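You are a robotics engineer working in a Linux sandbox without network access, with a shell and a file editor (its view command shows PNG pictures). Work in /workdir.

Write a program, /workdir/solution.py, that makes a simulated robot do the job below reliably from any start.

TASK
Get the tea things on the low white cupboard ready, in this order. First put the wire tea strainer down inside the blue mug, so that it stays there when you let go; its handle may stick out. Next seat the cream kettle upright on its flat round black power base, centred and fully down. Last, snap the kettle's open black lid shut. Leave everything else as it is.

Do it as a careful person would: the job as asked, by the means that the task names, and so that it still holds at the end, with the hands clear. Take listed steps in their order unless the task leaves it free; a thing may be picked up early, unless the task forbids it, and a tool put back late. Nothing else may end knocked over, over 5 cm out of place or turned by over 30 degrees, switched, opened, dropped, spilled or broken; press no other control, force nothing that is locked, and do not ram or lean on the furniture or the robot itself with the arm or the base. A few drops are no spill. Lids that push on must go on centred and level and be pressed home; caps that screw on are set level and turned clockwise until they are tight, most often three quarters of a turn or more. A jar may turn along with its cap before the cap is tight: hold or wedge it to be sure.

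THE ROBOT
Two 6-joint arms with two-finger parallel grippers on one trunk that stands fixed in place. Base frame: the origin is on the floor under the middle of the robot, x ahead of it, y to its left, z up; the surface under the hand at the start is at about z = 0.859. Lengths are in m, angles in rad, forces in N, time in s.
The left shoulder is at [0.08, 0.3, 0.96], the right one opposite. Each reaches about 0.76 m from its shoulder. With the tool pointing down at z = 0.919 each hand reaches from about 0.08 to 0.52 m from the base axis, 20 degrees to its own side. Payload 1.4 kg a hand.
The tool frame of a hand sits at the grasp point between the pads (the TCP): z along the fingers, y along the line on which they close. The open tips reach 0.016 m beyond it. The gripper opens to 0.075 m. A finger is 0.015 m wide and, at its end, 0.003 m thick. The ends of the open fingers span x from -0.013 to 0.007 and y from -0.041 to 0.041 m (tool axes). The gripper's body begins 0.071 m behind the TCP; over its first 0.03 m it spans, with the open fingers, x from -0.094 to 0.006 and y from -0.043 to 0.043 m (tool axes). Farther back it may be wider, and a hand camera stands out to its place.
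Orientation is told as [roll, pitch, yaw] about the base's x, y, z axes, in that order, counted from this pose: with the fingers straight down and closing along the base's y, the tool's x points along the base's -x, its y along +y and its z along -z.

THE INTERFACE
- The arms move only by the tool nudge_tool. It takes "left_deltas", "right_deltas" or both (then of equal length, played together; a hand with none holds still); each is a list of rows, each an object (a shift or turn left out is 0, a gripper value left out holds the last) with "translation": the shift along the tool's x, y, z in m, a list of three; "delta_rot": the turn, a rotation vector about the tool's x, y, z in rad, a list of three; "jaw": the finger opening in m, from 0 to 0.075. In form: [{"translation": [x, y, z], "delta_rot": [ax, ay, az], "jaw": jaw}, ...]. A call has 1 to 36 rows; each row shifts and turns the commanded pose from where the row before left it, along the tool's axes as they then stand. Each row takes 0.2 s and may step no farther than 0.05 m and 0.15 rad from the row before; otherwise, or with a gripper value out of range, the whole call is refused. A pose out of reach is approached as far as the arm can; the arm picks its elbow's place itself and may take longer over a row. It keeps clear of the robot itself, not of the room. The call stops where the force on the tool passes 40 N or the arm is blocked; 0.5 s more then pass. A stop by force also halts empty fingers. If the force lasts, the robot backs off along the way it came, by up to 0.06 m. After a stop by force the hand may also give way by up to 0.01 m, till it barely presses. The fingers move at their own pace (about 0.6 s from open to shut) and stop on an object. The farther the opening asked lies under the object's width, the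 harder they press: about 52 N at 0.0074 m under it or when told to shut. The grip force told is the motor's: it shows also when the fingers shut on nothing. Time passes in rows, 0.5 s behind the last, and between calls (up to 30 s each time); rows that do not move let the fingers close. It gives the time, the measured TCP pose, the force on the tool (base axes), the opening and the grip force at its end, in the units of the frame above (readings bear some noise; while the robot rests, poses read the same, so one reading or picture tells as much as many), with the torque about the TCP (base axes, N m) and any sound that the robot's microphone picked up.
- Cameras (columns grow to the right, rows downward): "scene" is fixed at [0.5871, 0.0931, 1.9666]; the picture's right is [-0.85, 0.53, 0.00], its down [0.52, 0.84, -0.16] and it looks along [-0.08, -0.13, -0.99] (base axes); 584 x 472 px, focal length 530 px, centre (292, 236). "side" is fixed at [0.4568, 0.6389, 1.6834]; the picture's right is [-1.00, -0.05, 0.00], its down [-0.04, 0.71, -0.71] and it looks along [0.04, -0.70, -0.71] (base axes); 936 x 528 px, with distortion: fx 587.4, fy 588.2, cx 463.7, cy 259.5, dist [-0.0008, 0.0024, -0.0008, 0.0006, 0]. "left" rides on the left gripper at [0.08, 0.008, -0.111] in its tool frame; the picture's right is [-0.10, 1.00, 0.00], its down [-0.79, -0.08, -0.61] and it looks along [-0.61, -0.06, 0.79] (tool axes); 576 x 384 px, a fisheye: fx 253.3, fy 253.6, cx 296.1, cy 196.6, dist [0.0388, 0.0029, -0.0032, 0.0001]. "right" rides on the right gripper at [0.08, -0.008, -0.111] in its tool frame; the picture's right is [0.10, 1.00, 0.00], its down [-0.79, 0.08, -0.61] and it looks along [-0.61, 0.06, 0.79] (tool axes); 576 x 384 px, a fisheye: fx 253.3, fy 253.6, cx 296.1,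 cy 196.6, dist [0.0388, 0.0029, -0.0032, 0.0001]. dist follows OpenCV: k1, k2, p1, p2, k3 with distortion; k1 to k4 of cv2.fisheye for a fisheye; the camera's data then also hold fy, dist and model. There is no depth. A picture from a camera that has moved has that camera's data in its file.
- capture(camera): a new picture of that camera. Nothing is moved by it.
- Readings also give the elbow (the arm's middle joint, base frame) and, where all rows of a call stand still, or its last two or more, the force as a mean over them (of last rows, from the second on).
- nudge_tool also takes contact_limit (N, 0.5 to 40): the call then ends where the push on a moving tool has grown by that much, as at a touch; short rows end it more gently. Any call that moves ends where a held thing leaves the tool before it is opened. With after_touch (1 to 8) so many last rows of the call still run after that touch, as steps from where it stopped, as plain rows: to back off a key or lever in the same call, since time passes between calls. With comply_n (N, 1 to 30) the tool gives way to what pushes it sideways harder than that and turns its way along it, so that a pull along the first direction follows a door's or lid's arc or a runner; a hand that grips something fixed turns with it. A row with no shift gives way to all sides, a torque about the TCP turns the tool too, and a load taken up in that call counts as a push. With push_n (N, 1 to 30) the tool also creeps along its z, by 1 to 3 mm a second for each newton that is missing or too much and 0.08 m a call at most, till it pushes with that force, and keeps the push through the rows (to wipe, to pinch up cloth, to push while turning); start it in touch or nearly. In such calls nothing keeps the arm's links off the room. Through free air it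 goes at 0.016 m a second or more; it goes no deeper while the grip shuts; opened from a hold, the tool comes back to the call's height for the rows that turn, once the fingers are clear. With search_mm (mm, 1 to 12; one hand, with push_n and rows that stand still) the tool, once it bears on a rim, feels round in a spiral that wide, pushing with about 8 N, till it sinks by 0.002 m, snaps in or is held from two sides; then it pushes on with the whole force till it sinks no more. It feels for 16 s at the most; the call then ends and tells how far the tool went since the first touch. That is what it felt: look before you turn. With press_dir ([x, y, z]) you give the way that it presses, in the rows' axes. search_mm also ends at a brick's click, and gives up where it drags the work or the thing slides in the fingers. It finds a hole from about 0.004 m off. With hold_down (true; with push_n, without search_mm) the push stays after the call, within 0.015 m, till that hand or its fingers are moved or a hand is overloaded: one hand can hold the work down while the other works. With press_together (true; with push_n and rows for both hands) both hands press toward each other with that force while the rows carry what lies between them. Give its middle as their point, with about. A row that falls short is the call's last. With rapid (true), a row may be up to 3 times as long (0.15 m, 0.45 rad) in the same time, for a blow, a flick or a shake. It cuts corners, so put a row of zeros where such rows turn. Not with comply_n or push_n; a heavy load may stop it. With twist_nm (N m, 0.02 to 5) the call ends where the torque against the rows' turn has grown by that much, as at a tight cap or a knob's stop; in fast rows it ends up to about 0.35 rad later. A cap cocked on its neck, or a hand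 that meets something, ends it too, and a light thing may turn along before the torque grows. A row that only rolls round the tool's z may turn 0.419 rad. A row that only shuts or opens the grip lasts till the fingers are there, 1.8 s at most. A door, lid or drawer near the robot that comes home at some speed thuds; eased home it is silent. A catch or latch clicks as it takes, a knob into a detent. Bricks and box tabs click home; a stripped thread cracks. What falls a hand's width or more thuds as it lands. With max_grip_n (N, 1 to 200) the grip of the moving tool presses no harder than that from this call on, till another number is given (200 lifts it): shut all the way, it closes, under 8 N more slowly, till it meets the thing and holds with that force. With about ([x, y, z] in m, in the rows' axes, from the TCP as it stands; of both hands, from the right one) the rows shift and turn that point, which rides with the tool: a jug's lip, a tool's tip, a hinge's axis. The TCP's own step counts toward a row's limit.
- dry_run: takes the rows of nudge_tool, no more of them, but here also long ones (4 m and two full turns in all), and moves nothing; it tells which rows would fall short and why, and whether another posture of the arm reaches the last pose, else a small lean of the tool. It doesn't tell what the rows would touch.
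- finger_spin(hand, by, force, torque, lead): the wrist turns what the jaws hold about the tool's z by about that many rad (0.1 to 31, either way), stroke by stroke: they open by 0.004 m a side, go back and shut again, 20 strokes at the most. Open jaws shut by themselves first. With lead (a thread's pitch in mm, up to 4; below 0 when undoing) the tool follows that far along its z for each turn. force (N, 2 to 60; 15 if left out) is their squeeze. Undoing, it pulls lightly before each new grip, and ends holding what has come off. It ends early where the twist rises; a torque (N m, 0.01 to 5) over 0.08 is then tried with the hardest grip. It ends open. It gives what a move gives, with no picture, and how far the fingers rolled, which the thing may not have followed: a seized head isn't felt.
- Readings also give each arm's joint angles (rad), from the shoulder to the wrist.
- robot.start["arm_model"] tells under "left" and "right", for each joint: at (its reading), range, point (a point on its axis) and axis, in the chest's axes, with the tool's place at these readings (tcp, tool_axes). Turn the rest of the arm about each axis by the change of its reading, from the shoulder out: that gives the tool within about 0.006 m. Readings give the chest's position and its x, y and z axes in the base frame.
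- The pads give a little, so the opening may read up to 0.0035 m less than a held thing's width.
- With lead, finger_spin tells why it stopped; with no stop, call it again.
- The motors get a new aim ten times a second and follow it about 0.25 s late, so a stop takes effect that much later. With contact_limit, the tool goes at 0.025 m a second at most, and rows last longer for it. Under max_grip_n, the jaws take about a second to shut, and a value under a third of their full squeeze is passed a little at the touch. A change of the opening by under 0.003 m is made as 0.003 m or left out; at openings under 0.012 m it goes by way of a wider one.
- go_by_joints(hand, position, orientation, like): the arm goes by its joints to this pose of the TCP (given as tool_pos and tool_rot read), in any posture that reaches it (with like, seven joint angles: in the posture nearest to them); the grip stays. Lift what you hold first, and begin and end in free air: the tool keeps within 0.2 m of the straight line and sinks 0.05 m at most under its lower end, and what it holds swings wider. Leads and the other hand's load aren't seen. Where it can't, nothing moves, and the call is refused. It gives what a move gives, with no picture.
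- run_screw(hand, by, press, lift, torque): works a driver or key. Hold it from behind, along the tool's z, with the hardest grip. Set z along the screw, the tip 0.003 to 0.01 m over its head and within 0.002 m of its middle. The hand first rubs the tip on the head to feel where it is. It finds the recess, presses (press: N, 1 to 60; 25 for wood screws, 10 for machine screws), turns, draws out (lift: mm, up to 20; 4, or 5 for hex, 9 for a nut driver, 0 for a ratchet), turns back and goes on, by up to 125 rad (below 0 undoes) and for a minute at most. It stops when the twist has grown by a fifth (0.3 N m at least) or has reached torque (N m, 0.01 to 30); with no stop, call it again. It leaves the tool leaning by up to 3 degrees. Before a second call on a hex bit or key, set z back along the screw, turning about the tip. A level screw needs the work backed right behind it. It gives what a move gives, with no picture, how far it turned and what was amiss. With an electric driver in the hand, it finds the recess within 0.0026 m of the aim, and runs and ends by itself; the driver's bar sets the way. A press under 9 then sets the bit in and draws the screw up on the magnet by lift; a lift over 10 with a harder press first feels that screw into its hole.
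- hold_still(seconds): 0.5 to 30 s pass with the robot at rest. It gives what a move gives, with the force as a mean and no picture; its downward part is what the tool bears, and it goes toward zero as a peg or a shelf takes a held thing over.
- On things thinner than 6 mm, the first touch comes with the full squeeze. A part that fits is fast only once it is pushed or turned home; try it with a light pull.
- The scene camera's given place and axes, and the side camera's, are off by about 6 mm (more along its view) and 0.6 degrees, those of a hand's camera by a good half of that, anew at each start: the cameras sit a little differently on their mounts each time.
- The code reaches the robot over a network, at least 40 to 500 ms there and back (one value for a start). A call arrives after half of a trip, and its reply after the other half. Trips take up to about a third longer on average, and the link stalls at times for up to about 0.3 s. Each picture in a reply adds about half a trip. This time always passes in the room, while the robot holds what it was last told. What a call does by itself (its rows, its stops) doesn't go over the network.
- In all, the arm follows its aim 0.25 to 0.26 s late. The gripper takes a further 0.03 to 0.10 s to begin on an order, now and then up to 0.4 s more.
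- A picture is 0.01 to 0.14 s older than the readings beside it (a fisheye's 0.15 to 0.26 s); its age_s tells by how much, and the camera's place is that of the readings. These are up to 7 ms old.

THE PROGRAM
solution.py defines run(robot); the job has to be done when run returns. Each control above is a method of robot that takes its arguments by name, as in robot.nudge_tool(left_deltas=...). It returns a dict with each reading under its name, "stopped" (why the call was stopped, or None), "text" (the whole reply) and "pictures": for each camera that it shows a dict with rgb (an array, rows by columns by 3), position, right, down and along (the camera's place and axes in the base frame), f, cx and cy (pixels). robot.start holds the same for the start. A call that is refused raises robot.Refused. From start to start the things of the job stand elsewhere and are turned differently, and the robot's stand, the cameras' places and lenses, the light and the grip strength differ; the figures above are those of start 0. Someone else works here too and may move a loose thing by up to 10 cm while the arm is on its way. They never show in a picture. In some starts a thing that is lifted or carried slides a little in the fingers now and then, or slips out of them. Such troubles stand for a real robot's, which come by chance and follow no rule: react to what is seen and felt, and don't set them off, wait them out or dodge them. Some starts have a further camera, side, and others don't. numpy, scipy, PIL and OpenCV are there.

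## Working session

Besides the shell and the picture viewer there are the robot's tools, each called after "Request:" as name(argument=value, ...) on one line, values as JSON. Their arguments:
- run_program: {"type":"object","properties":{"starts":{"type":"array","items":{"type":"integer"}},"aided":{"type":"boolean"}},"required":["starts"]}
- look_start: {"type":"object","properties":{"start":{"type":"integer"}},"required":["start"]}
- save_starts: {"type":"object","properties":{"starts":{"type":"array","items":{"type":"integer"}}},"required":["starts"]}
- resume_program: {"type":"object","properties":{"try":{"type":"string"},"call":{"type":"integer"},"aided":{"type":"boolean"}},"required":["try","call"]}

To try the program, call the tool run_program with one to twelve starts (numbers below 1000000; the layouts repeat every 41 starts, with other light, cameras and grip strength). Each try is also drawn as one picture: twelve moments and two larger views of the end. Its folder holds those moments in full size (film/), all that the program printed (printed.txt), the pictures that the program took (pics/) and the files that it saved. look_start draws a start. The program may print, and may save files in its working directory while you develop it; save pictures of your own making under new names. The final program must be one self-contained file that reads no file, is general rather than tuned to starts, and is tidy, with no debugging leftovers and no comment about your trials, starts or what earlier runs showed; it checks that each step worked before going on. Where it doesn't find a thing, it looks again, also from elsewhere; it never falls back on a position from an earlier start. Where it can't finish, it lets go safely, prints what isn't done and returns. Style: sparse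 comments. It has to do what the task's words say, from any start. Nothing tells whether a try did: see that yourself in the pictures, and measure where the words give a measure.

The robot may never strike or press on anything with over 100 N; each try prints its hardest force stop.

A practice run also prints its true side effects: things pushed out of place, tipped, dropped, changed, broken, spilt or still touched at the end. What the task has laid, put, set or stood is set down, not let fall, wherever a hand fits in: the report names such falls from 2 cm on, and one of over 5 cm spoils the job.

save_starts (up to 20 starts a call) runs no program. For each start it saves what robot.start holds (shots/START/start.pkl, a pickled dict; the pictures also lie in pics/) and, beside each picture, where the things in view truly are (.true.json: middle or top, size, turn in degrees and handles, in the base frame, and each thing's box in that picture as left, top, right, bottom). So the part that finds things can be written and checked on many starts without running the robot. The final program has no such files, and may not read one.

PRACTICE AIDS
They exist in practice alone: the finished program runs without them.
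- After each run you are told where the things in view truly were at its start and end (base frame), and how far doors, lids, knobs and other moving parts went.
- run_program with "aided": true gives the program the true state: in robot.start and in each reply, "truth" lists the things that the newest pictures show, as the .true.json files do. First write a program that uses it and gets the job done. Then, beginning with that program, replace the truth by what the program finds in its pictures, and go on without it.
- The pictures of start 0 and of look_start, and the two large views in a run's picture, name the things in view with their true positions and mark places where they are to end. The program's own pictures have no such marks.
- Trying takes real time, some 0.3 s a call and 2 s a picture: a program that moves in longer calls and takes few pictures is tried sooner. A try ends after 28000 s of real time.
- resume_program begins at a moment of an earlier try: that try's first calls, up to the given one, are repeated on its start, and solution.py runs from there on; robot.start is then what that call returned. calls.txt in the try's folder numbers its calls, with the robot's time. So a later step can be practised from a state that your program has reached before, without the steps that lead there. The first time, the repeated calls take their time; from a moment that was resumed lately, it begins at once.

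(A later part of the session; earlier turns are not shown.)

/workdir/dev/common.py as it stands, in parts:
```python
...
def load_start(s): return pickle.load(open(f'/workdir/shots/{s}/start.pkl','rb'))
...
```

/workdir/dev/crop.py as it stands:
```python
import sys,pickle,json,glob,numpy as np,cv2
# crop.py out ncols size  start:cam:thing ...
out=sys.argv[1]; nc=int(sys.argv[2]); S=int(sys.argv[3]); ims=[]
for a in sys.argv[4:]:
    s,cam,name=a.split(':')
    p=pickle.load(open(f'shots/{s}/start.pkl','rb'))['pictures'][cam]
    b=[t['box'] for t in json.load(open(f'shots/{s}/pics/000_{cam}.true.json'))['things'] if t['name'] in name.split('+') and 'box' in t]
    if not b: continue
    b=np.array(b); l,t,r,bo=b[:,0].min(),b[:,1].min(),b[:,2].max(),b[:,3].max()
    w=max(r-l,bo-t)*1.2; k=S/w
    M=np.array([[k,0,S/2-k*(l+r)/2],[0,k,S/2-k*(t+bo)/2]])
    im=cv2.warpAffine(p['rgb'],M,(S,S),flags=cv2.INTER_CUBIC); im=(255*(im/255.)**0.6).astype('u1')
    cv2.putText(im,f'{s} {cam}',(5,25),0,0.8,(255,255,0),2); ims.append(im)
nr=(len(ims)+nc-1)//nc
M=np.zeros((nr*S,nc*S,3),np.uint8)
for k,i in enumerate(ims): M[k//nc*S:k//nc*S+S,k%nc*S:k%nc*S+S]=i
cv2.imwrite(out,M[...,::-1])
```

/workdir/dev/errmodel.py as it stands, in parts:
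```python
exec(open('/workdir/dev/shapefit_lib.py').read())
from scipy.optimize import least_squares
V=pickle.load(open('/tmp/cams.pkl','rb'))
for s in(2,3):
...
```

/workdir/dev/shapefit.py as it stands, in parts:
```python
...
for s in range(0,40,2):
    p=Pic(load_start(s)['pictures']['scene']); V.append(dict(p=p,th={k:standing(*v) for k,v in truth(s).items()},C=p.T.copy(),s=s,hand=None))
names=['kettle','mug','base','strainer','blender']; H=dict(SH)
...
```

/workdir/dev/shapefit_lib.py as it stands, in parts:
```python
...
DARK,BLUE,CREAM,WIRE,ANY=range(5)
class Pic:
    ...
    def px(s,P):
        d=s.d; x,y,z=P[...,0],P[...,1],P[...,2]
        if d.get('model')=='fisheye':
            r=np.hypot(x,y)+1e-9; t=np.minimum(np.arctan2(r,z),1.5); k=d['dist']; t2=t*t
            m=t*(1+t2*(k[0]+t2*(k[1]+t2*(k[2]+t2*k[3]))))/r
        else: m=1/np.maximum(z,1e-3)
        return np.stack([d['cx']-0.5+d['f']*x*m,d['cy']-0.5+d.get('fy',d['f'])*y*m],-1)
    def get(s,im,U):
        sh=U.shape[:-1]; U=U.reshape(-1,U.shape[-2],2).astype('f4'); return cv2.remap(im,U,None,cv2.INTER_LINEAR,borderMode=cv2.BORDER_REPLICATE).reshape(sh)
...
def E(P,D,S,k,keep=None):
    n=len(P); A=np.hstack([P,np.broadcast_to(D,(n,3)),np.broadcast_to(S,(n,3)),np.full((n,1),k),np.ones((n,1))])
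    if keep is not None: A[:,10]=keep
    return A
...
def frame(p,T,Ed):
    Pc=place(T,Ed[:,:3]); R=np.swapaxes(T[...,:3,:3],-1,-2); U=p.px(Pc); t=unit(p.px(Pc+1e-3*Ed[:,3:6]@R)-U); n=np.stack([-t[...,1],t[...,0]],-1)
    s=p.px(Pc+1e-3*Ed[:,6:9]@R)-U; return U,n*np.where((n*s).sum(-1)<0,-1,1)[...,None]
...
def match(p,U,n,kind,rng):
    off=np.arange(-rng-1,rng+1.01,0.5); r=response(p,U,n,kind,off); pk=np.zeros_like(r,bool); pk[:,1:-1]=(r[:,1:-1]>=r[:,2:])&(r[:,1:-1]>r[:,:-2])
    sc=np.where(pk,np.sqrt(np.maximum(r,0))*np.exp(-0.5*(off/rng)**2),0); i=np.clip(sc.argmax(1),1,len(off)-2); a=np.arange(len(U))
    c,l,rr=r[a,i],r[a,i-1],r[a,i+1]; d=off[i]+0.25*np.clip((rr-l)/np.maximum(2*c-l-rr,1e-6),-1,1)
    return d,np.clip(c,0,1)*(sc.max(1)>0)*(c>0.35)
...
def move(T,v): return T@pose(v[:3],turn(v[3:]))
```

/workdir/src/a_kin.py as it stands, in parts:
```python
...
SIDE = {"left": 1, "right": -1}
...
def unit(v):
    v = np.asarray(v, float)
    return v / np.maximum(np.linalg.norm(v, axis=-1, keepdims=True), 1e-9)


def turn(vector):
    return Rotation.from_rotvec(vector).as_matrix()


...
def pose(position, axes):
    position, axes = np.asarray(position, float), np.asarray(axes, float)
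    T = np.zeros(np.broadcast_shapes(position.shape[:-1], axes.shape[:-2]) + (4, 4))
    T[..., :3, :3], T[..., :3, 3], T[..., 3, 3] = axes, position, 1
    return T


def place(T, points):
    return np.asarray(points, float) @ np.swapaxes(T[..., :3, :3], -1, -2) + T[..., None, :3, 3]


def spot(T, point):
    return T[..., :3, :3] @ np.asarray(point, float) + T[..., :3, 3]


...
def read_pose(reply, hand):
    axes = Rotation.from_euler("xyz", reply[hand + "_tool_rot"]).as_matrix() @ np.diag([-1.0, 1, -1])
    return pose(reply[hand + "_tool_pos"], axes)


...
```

View /tmp/m1.png

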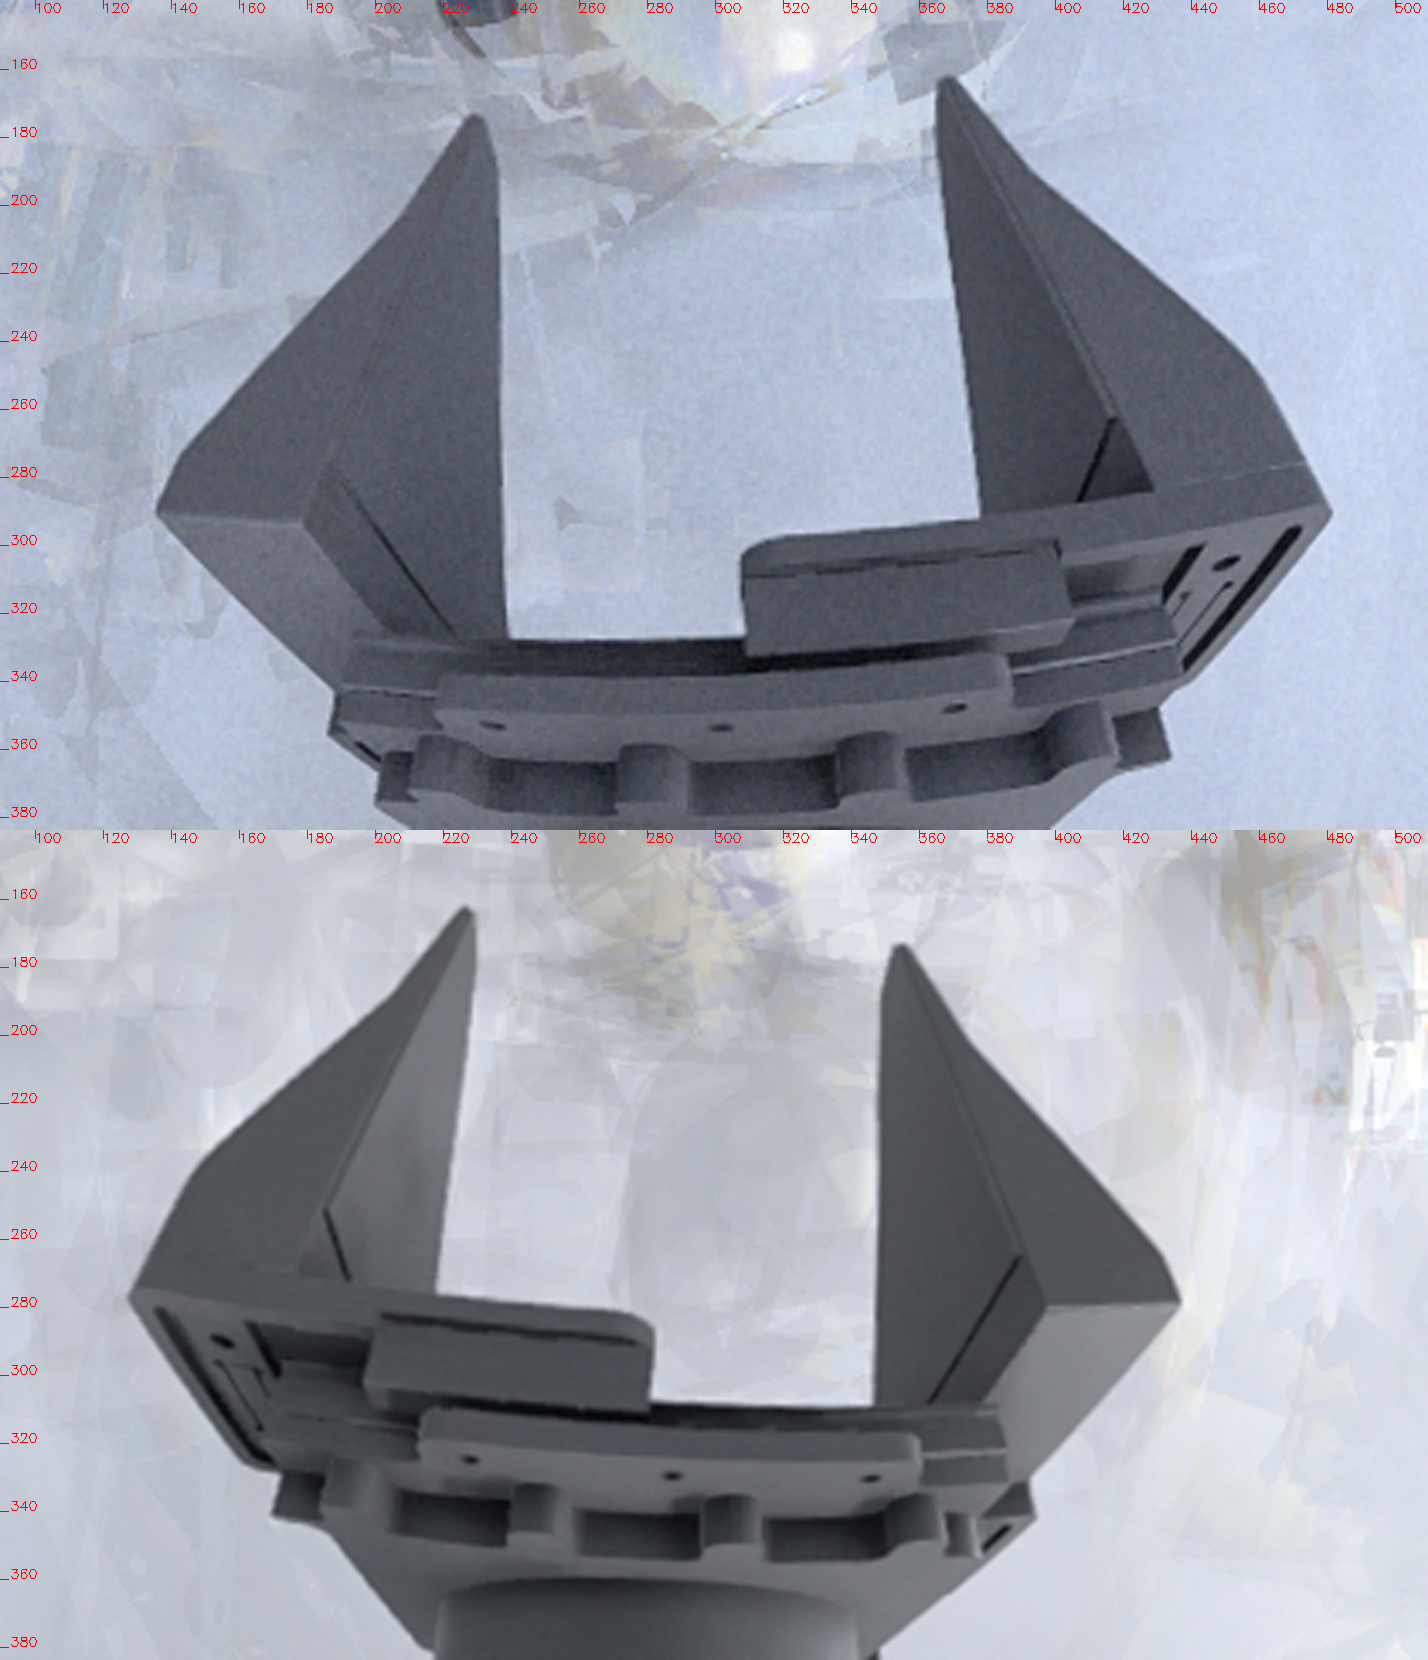

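```bash
cd /workdir; cat > dev/fingerfit.py <<'E'
exec(open('/workdir/dev/shapefit_lib.py').read())
from scipy.optimize import least_squares
V=pickle.load(open('/tmp/cams.pkl','rb'))
L=pickle.load(open(f'runs/004_start3/log.pkl','rb'))['log']; e=[e for e in L if e['hand']=='left'][0]; p=Pic(e['pic'])
M=move(np.linalg.inv(read_pose(e['reply'],'left'))@p.T,np.array([1,-2,11,5,-8,3])*1e-3)
def back(u,ax,val):
    def f(x):
        P=np.insert(x,ax,val); return p.px(spot(np.linalg.inv(M),P))-u
    return np.insert(least_squares(f,[0,-0.02]).x,ax,val)
segs=[]
for pts,ax,val,S in [([(226,177),(208,203),(143,273)],0,0.005,(0,-1,0)),([(371,165),(392,190),(457,247),(480,288)],0,0.005,(0,1,0)),([(235.5,195),(238,322)],1,-0.0375,(0,1,0)),([(365,175),(377,288)],1,0.0375,(0,-1,0)),([(243,327),(303,326)],2,-0.071,(0,0,1)),([(323,296.5),(373,291.5)],0,0.005,(0,0,1)),([(140,294),(185,336)],2,-0.06,(0,-1,0))]:
    P=[back(np.array(u),ax,val) for u in pts]
    for a,b in zip(P,P[1:]): segs.append([a,b,np.array(S,float),ax])
def edges(segs,h):
    o=[]
    for a,b,S,ax in segs:
        k=np.linspace(0.08,0.92,8)[:,None]; o.append(E(a+(b-a)*k,unit(b-a),S,DARK))
    o=np.vstack(o); o[:,[1,4,7]]*=SIDE[h]; return o
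W=[]
for s in range(40):
    st=load_start(s)
    for h in SIDE:
        q=Pic(st['pictures'][h]); M0=np.linalg.inv(read_pose(st,h))@q.T; Ed=edges(segs,h); best=np.zeros(6); rng=np.random.default_rng(0)
        for sg,bl in((1,3),(0.35,2),(0.15,1)):
            X=best+sg*rng.normal(0,1,(1500,6))*[0.003,0.003,0.007,0.004,0.004,0.004]; Cs=M0@pose(X[:,:3],turn(X[:,3:])); U,n=frame(q,np.linalg.inv(Cs),Ed); Lb=cv2.GaussianBlur(q.L,(0,0),bl)
            best=X[np.clip((q.get(Lb,U+bl*n)-q.get(Lb,U-bl*n))/0.5,-0.3,1).mean(1).argmax()]
        W.append(dict(p=q,h=h,M0=M0,x=best))
for it,rg in enumerate([4,3,3,2,2,2,2,2]):
    R=[]
    for w in W:
        Ed=edges(segs,w['h']); q=w['p']; f=lambda x:np.linalg.inv(move(w['M0'],x)); U,n=frame(q,f(w['x']),Ed); d,qq=match(q,U,n,Ed[:,9],rg); wt=qq/(1+(d/(rg/2.5))**2)
        J=np.stack([((q.px(place(f(w['x']+e*1e-4),Ed[:,:3]))-U)*n).sum(1)/1e-4 for e in np.eye(6)],1); Pr=np.diag(1/np.array([0.003,0.003,0.007,0.005,0.005,0.005])**2)
        dx=np.linalg.solve(J.T@(J*wt[:,None])+Pr,J.T@(wt*d)-Pr@w['x']); w['x']=w['x']+dx; w['q']=wt.mean()
        # residual in metres along each segment's free direction
        fr=np.repeat([unit(np.cross(np.eye(3)[ax],b-a)) for a,b,S,ax in segs],8,0)*[1,SIDE[w['h']],1]
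        g=((q.px(place(f(w['x']),Ed[:,:3]+1e-4*fr))-q.px(place(f(w['x']),Ed[:,:3])))*n).sum(1)/1e-4
        X=np.array([v['x'] for v in W]); mean=(X*[[SIDE[v['h']],1,1,1,SIDE[v['h']],SIDE[v['h']]] for v in W]).mean(0)*[SIDE[w['h']],1,1,1,SIDE[w['h']],SIDE[w['h']]]
        R.append(((d-J@dx+0.7*J@mean*(it>1))/g,wt))
    r=np.array([a for a,b in R]); wt=np.array([b for a,b in R]); m=(r*wt).sum(0)/wt.sum(0)
    for i,sg in enumerate(segs):
        c=np.polyfit(np.linspace(0.08,0.92,8),m[8*i:8*i+8],1); fr=unit(np.cross(np.eye(3)[sg[3]],sg[1]-sg[0])); sg[0]=sg[0]+fr*c[1]; sg[1]=sg[1]+fr*(c[0]+c[1])
print('mean',np.round(X.mean(0)*1e3,1),'sd',np.round(X.std(0)*1e3,1),'max',np.round(np.abs(X).max(0)*1e3,1),'q',np.round(np.percentile([w['q'] for w in W],[0,5,50]),2))
for i in(4,5,6,7): print(W[i]['h'],np.round(W[i]['x']*1e3,1))
for a,b,S,ax in segs: print(tuple(np.round(a,4).tolist()),tuple(np.round(b,4).tolist()),S)
print(np.round(W[0]['M0'],3))
E
python3 dev/fingerfit.py
```

```text
mean [nan nan nan nan nan nan] sd [nan nan nan nan nan nan] max [nan nan nan nan nan nan] q [0. 0. 0.]
left [nan nan nan nan nan nan]
right [nan nan nan nan nan nan]
left [nan nan nan nan nan nan]
right [nan nan nan nan nan nan]
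(nan, nan, nan) (nan, nan, nan) [ 0. -1.  0.]
(nan, nan, nan) (nan, nan, nan) [ 0. -1.  0.]
(nan, nan, nan) (nan, nan, nan) [0. 1. 0.]
(nan, nan, nan) (nan, nan, nan) [0. 1. 0.]
(nan, nan, nan) (nan, nan, nan) [0. 1. 0.]
(nan, nan, nan) (nan, nan, nan) [0. 1. 0.]
(nan, nan, nan) (nan, nan, nan) [ 0. -1.  0.]
(nan, nan, nan) (nan, nan, nan) [0. 0. 1.]
(nan, nan, nan) (nan, nan, nan) [0. 0. 1.]
(nan, nan, nan) (nan, nan, nan) [ 0. -1.  0.]
[[-0.099 -0.787 -0.609  0.08 ]
 [ 0.995 -0.078 -0.06   0.009]
 [-0.001 -0.612  0.791 -0.112]
 [ 0.     0.     0.     1.   ]]/workdir/dev/fingerfit.py:39: RuntimeWarning: invalid value encountered in divide
  r=np.array([a for a,b in R]); wt=np.array([b for a,b in R]); m=(r*wt).sum(0)/wt.sum(0)
```

```bash
cd /workdir; sed -i 's|m=(r\*wt).sum(0)/wt.sum(0)|m=np.nansum(r*wt,0)/(wt.sum(0)+1); print(np.round(wt.mean(0).reshape(-1,8).mean(1),2)) if it in(0,7) else 0|' dev/fingerfit.py; python3 dev/fingerfit.py
```

```text
[0.93 0.9  0.89 0.9  0.84 0.67 0.71 0.61 0.85 0.58]
[0.92 0.71 0.86 0.66 0.85 0.66 0.75 0.02 0.06 0.07]
mean [-0.4 -0.2  0.2 -0.3  0.3  0.5] sd [2.3 2.6 4.1 1.7 1.4 1.8] max [7.8 7.4 8.9 3.6 4.9 4.9] q [0.35 0.43 0.57]
left [ 0.6  3.7 -0.9  2.   1.2  1.6]
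right [ 3.7  0.1 -6.   1.   1.1 -2. ]
left [-0.1 -2.9  8.3  1.9 -0.4 -0.3]
right [-0.1 -1.6 -1.5 -1.4  1.4  1.5]
(0.005, -0.0408, 0.0117) (0.005, -0.0448, -0.0102) [ 0. -1.  0.]
(0.005, -0.0443, -0.0099) (0.005, -0.0617, -0.0516) [ 0. -1.  0.]
(0.005, 0.0415, 0.011) (0.005, 0.0457, -0.0118) [0. 1. 0.]
(0.005, 0.0455, -0.0115) (0.005, 0.061, -0.0483) [0. 1. 0.]
(0.005, 0.0616, -0.0491) (0.005, 0.0617, -0.0675) [0. 1. 0.]
(-0.0084, -0.0375, 0.0135) (-0.0491, -0.0375, -0.0458) [0. 1. 0.]
(-0.0035, 0.0375, 0.0154) (-0.0365, 0.0375, -0.0371) [ 0. -1.  0.]
(-0.0076, -0.0158, -0.071) (-0.0065, 0.0021, -0.071) [0. 0. 1.]
(0.005, 0.0082, -0.0675) (0.005, 0.0236, -0.0674) [0. 0. 1.]
(0.0018, -0.078, -0.06) (-0.0373, -0.0771, -0.06) [ 0. -1.  0.]
[[-0.099 -0.787 -0.609  0.08 ]
 [ 0.995 -0.078 -0.06   0.009]
 [-0.001 -0.612  0.791 -0.112]
 [ 0.     0.     0.     1.   ]]
```

```bash
cd /workdir; python3 - <<'E'
s=open('dev/fingerfit.py').read()
s=s.replace("(185,336)],2,-0.06,(0,-1,0))","(185,336)],2,-0.0675,(0,-1,0))")
a=s.index("        X=np.array([v['x']"); b=s.index("    r=np.array([a for")
s=s[:a]+"        R.append([d-J@dx,g,J,wt])\n    mir=lambda h:np.array([SIDE[h],1,1,1,SIDE[h],SIDE[h]]); X=np.array([v['x']*mir(v['h']) for v in W]); mean=X.mean(0)*[1,1,1,0,0,0]\n    for w in W: w['x']=w['x']-mean*mir(w['h'])\n    R=[((d+J@(mean*mir(w['h'])))/g,wt) for (d,g,J,wt),w in zip(R,W)]\n"+s[b:]
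s=s.replace("[4,3,3,2,2,2,2,2]","[5,4,3,3,3,2,2,2]")
open('dev/fingerfit.py','w').write(s)
E
python3 dev/fingerfit.py
```

```text
[0.95 0.94 0.92 0.92 0.88 0.75 0.76 0.7  0.87 0.29]
[0.94 0.94 0.91 0.94 0.92 0.83 0.82 0.9  0.87 0.67]
mean [ 0.  -0.   0.   0.5  0.2  1. ] sd [2.3 2.5 3.8 2.1 2.  2.3] max [7.6 7.6 8.5 5.6 5.8 6.4] q [0.5  0.73 0.9 ]
left [ 0.9  3.9 -0.5  4.5 -0.   3.3]
right [ 3.4  0.3 -5.7  3.   2.5 -4.5]
left [-0.4 -2.6  7.7  1.8  0.7 -1.4]
right [ 0.  -1.8 -1.1 -1.6  0.6  1.3]
(0.005, -0.0409, 0.0117) (0.005, -0.0449, -0.0102) [ 0. -1.  0.]
(0.005, -0.0445, -0.0099) (0.005, -0.0619, -0.0515) [ 0. -1.  0.]
(0.005, 0.0416, 0.011) (0.005, 0.0457, -0.0118) [0. 1. 0.]
(0.005, 0.0456, -0.0114) (0.005, 0.0611, -0.0483) [0. 1. 0.]
(0.005, 0.0615, -0.0491) (0.005, 0.0617, -0.0674) [0. 1. 0.]
(-0.0088, -0.0375, 0.0136) (-0.0495, -0.0375, -0.0458) [0. 1. 0.]
(-0.0036, 0.0375, 0.0152) (-0.0371, 0.0375, -0.0369) [ 0. -1.  0.]
(-0.0016, -0.0159, -0.071) (-0.0017, 0.002, -0.071) [0. 0. 1.]
(0.005, 0.0083, -0.0636) (0.005, 0.0237, -0.0637) [0. 0. 1.]
(0.0146, -0.055, -0.0675) (-0.0174, -0.0548, -0.0675) [ 0. -1.  0.]
[[-0.099 -0.787 -0.609  0.08 ]
 [ 0.995 -0.078 -0.06   0.009]
 [-0.001 -0.612  0.791 -0.112]
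 [ 0.     0.     0.     1.   ]]
```

```bash
cd /workdir; python3 dev/crop.py /tmp/m1.png 6 280 {19,22,7,18,35,28}:scene:mug {19,22,7,18,13,15}":scene:kettle+kettle lid" {19,7,18,35,26,33}":scene:tea strainer"
```

```text
(no output)
```

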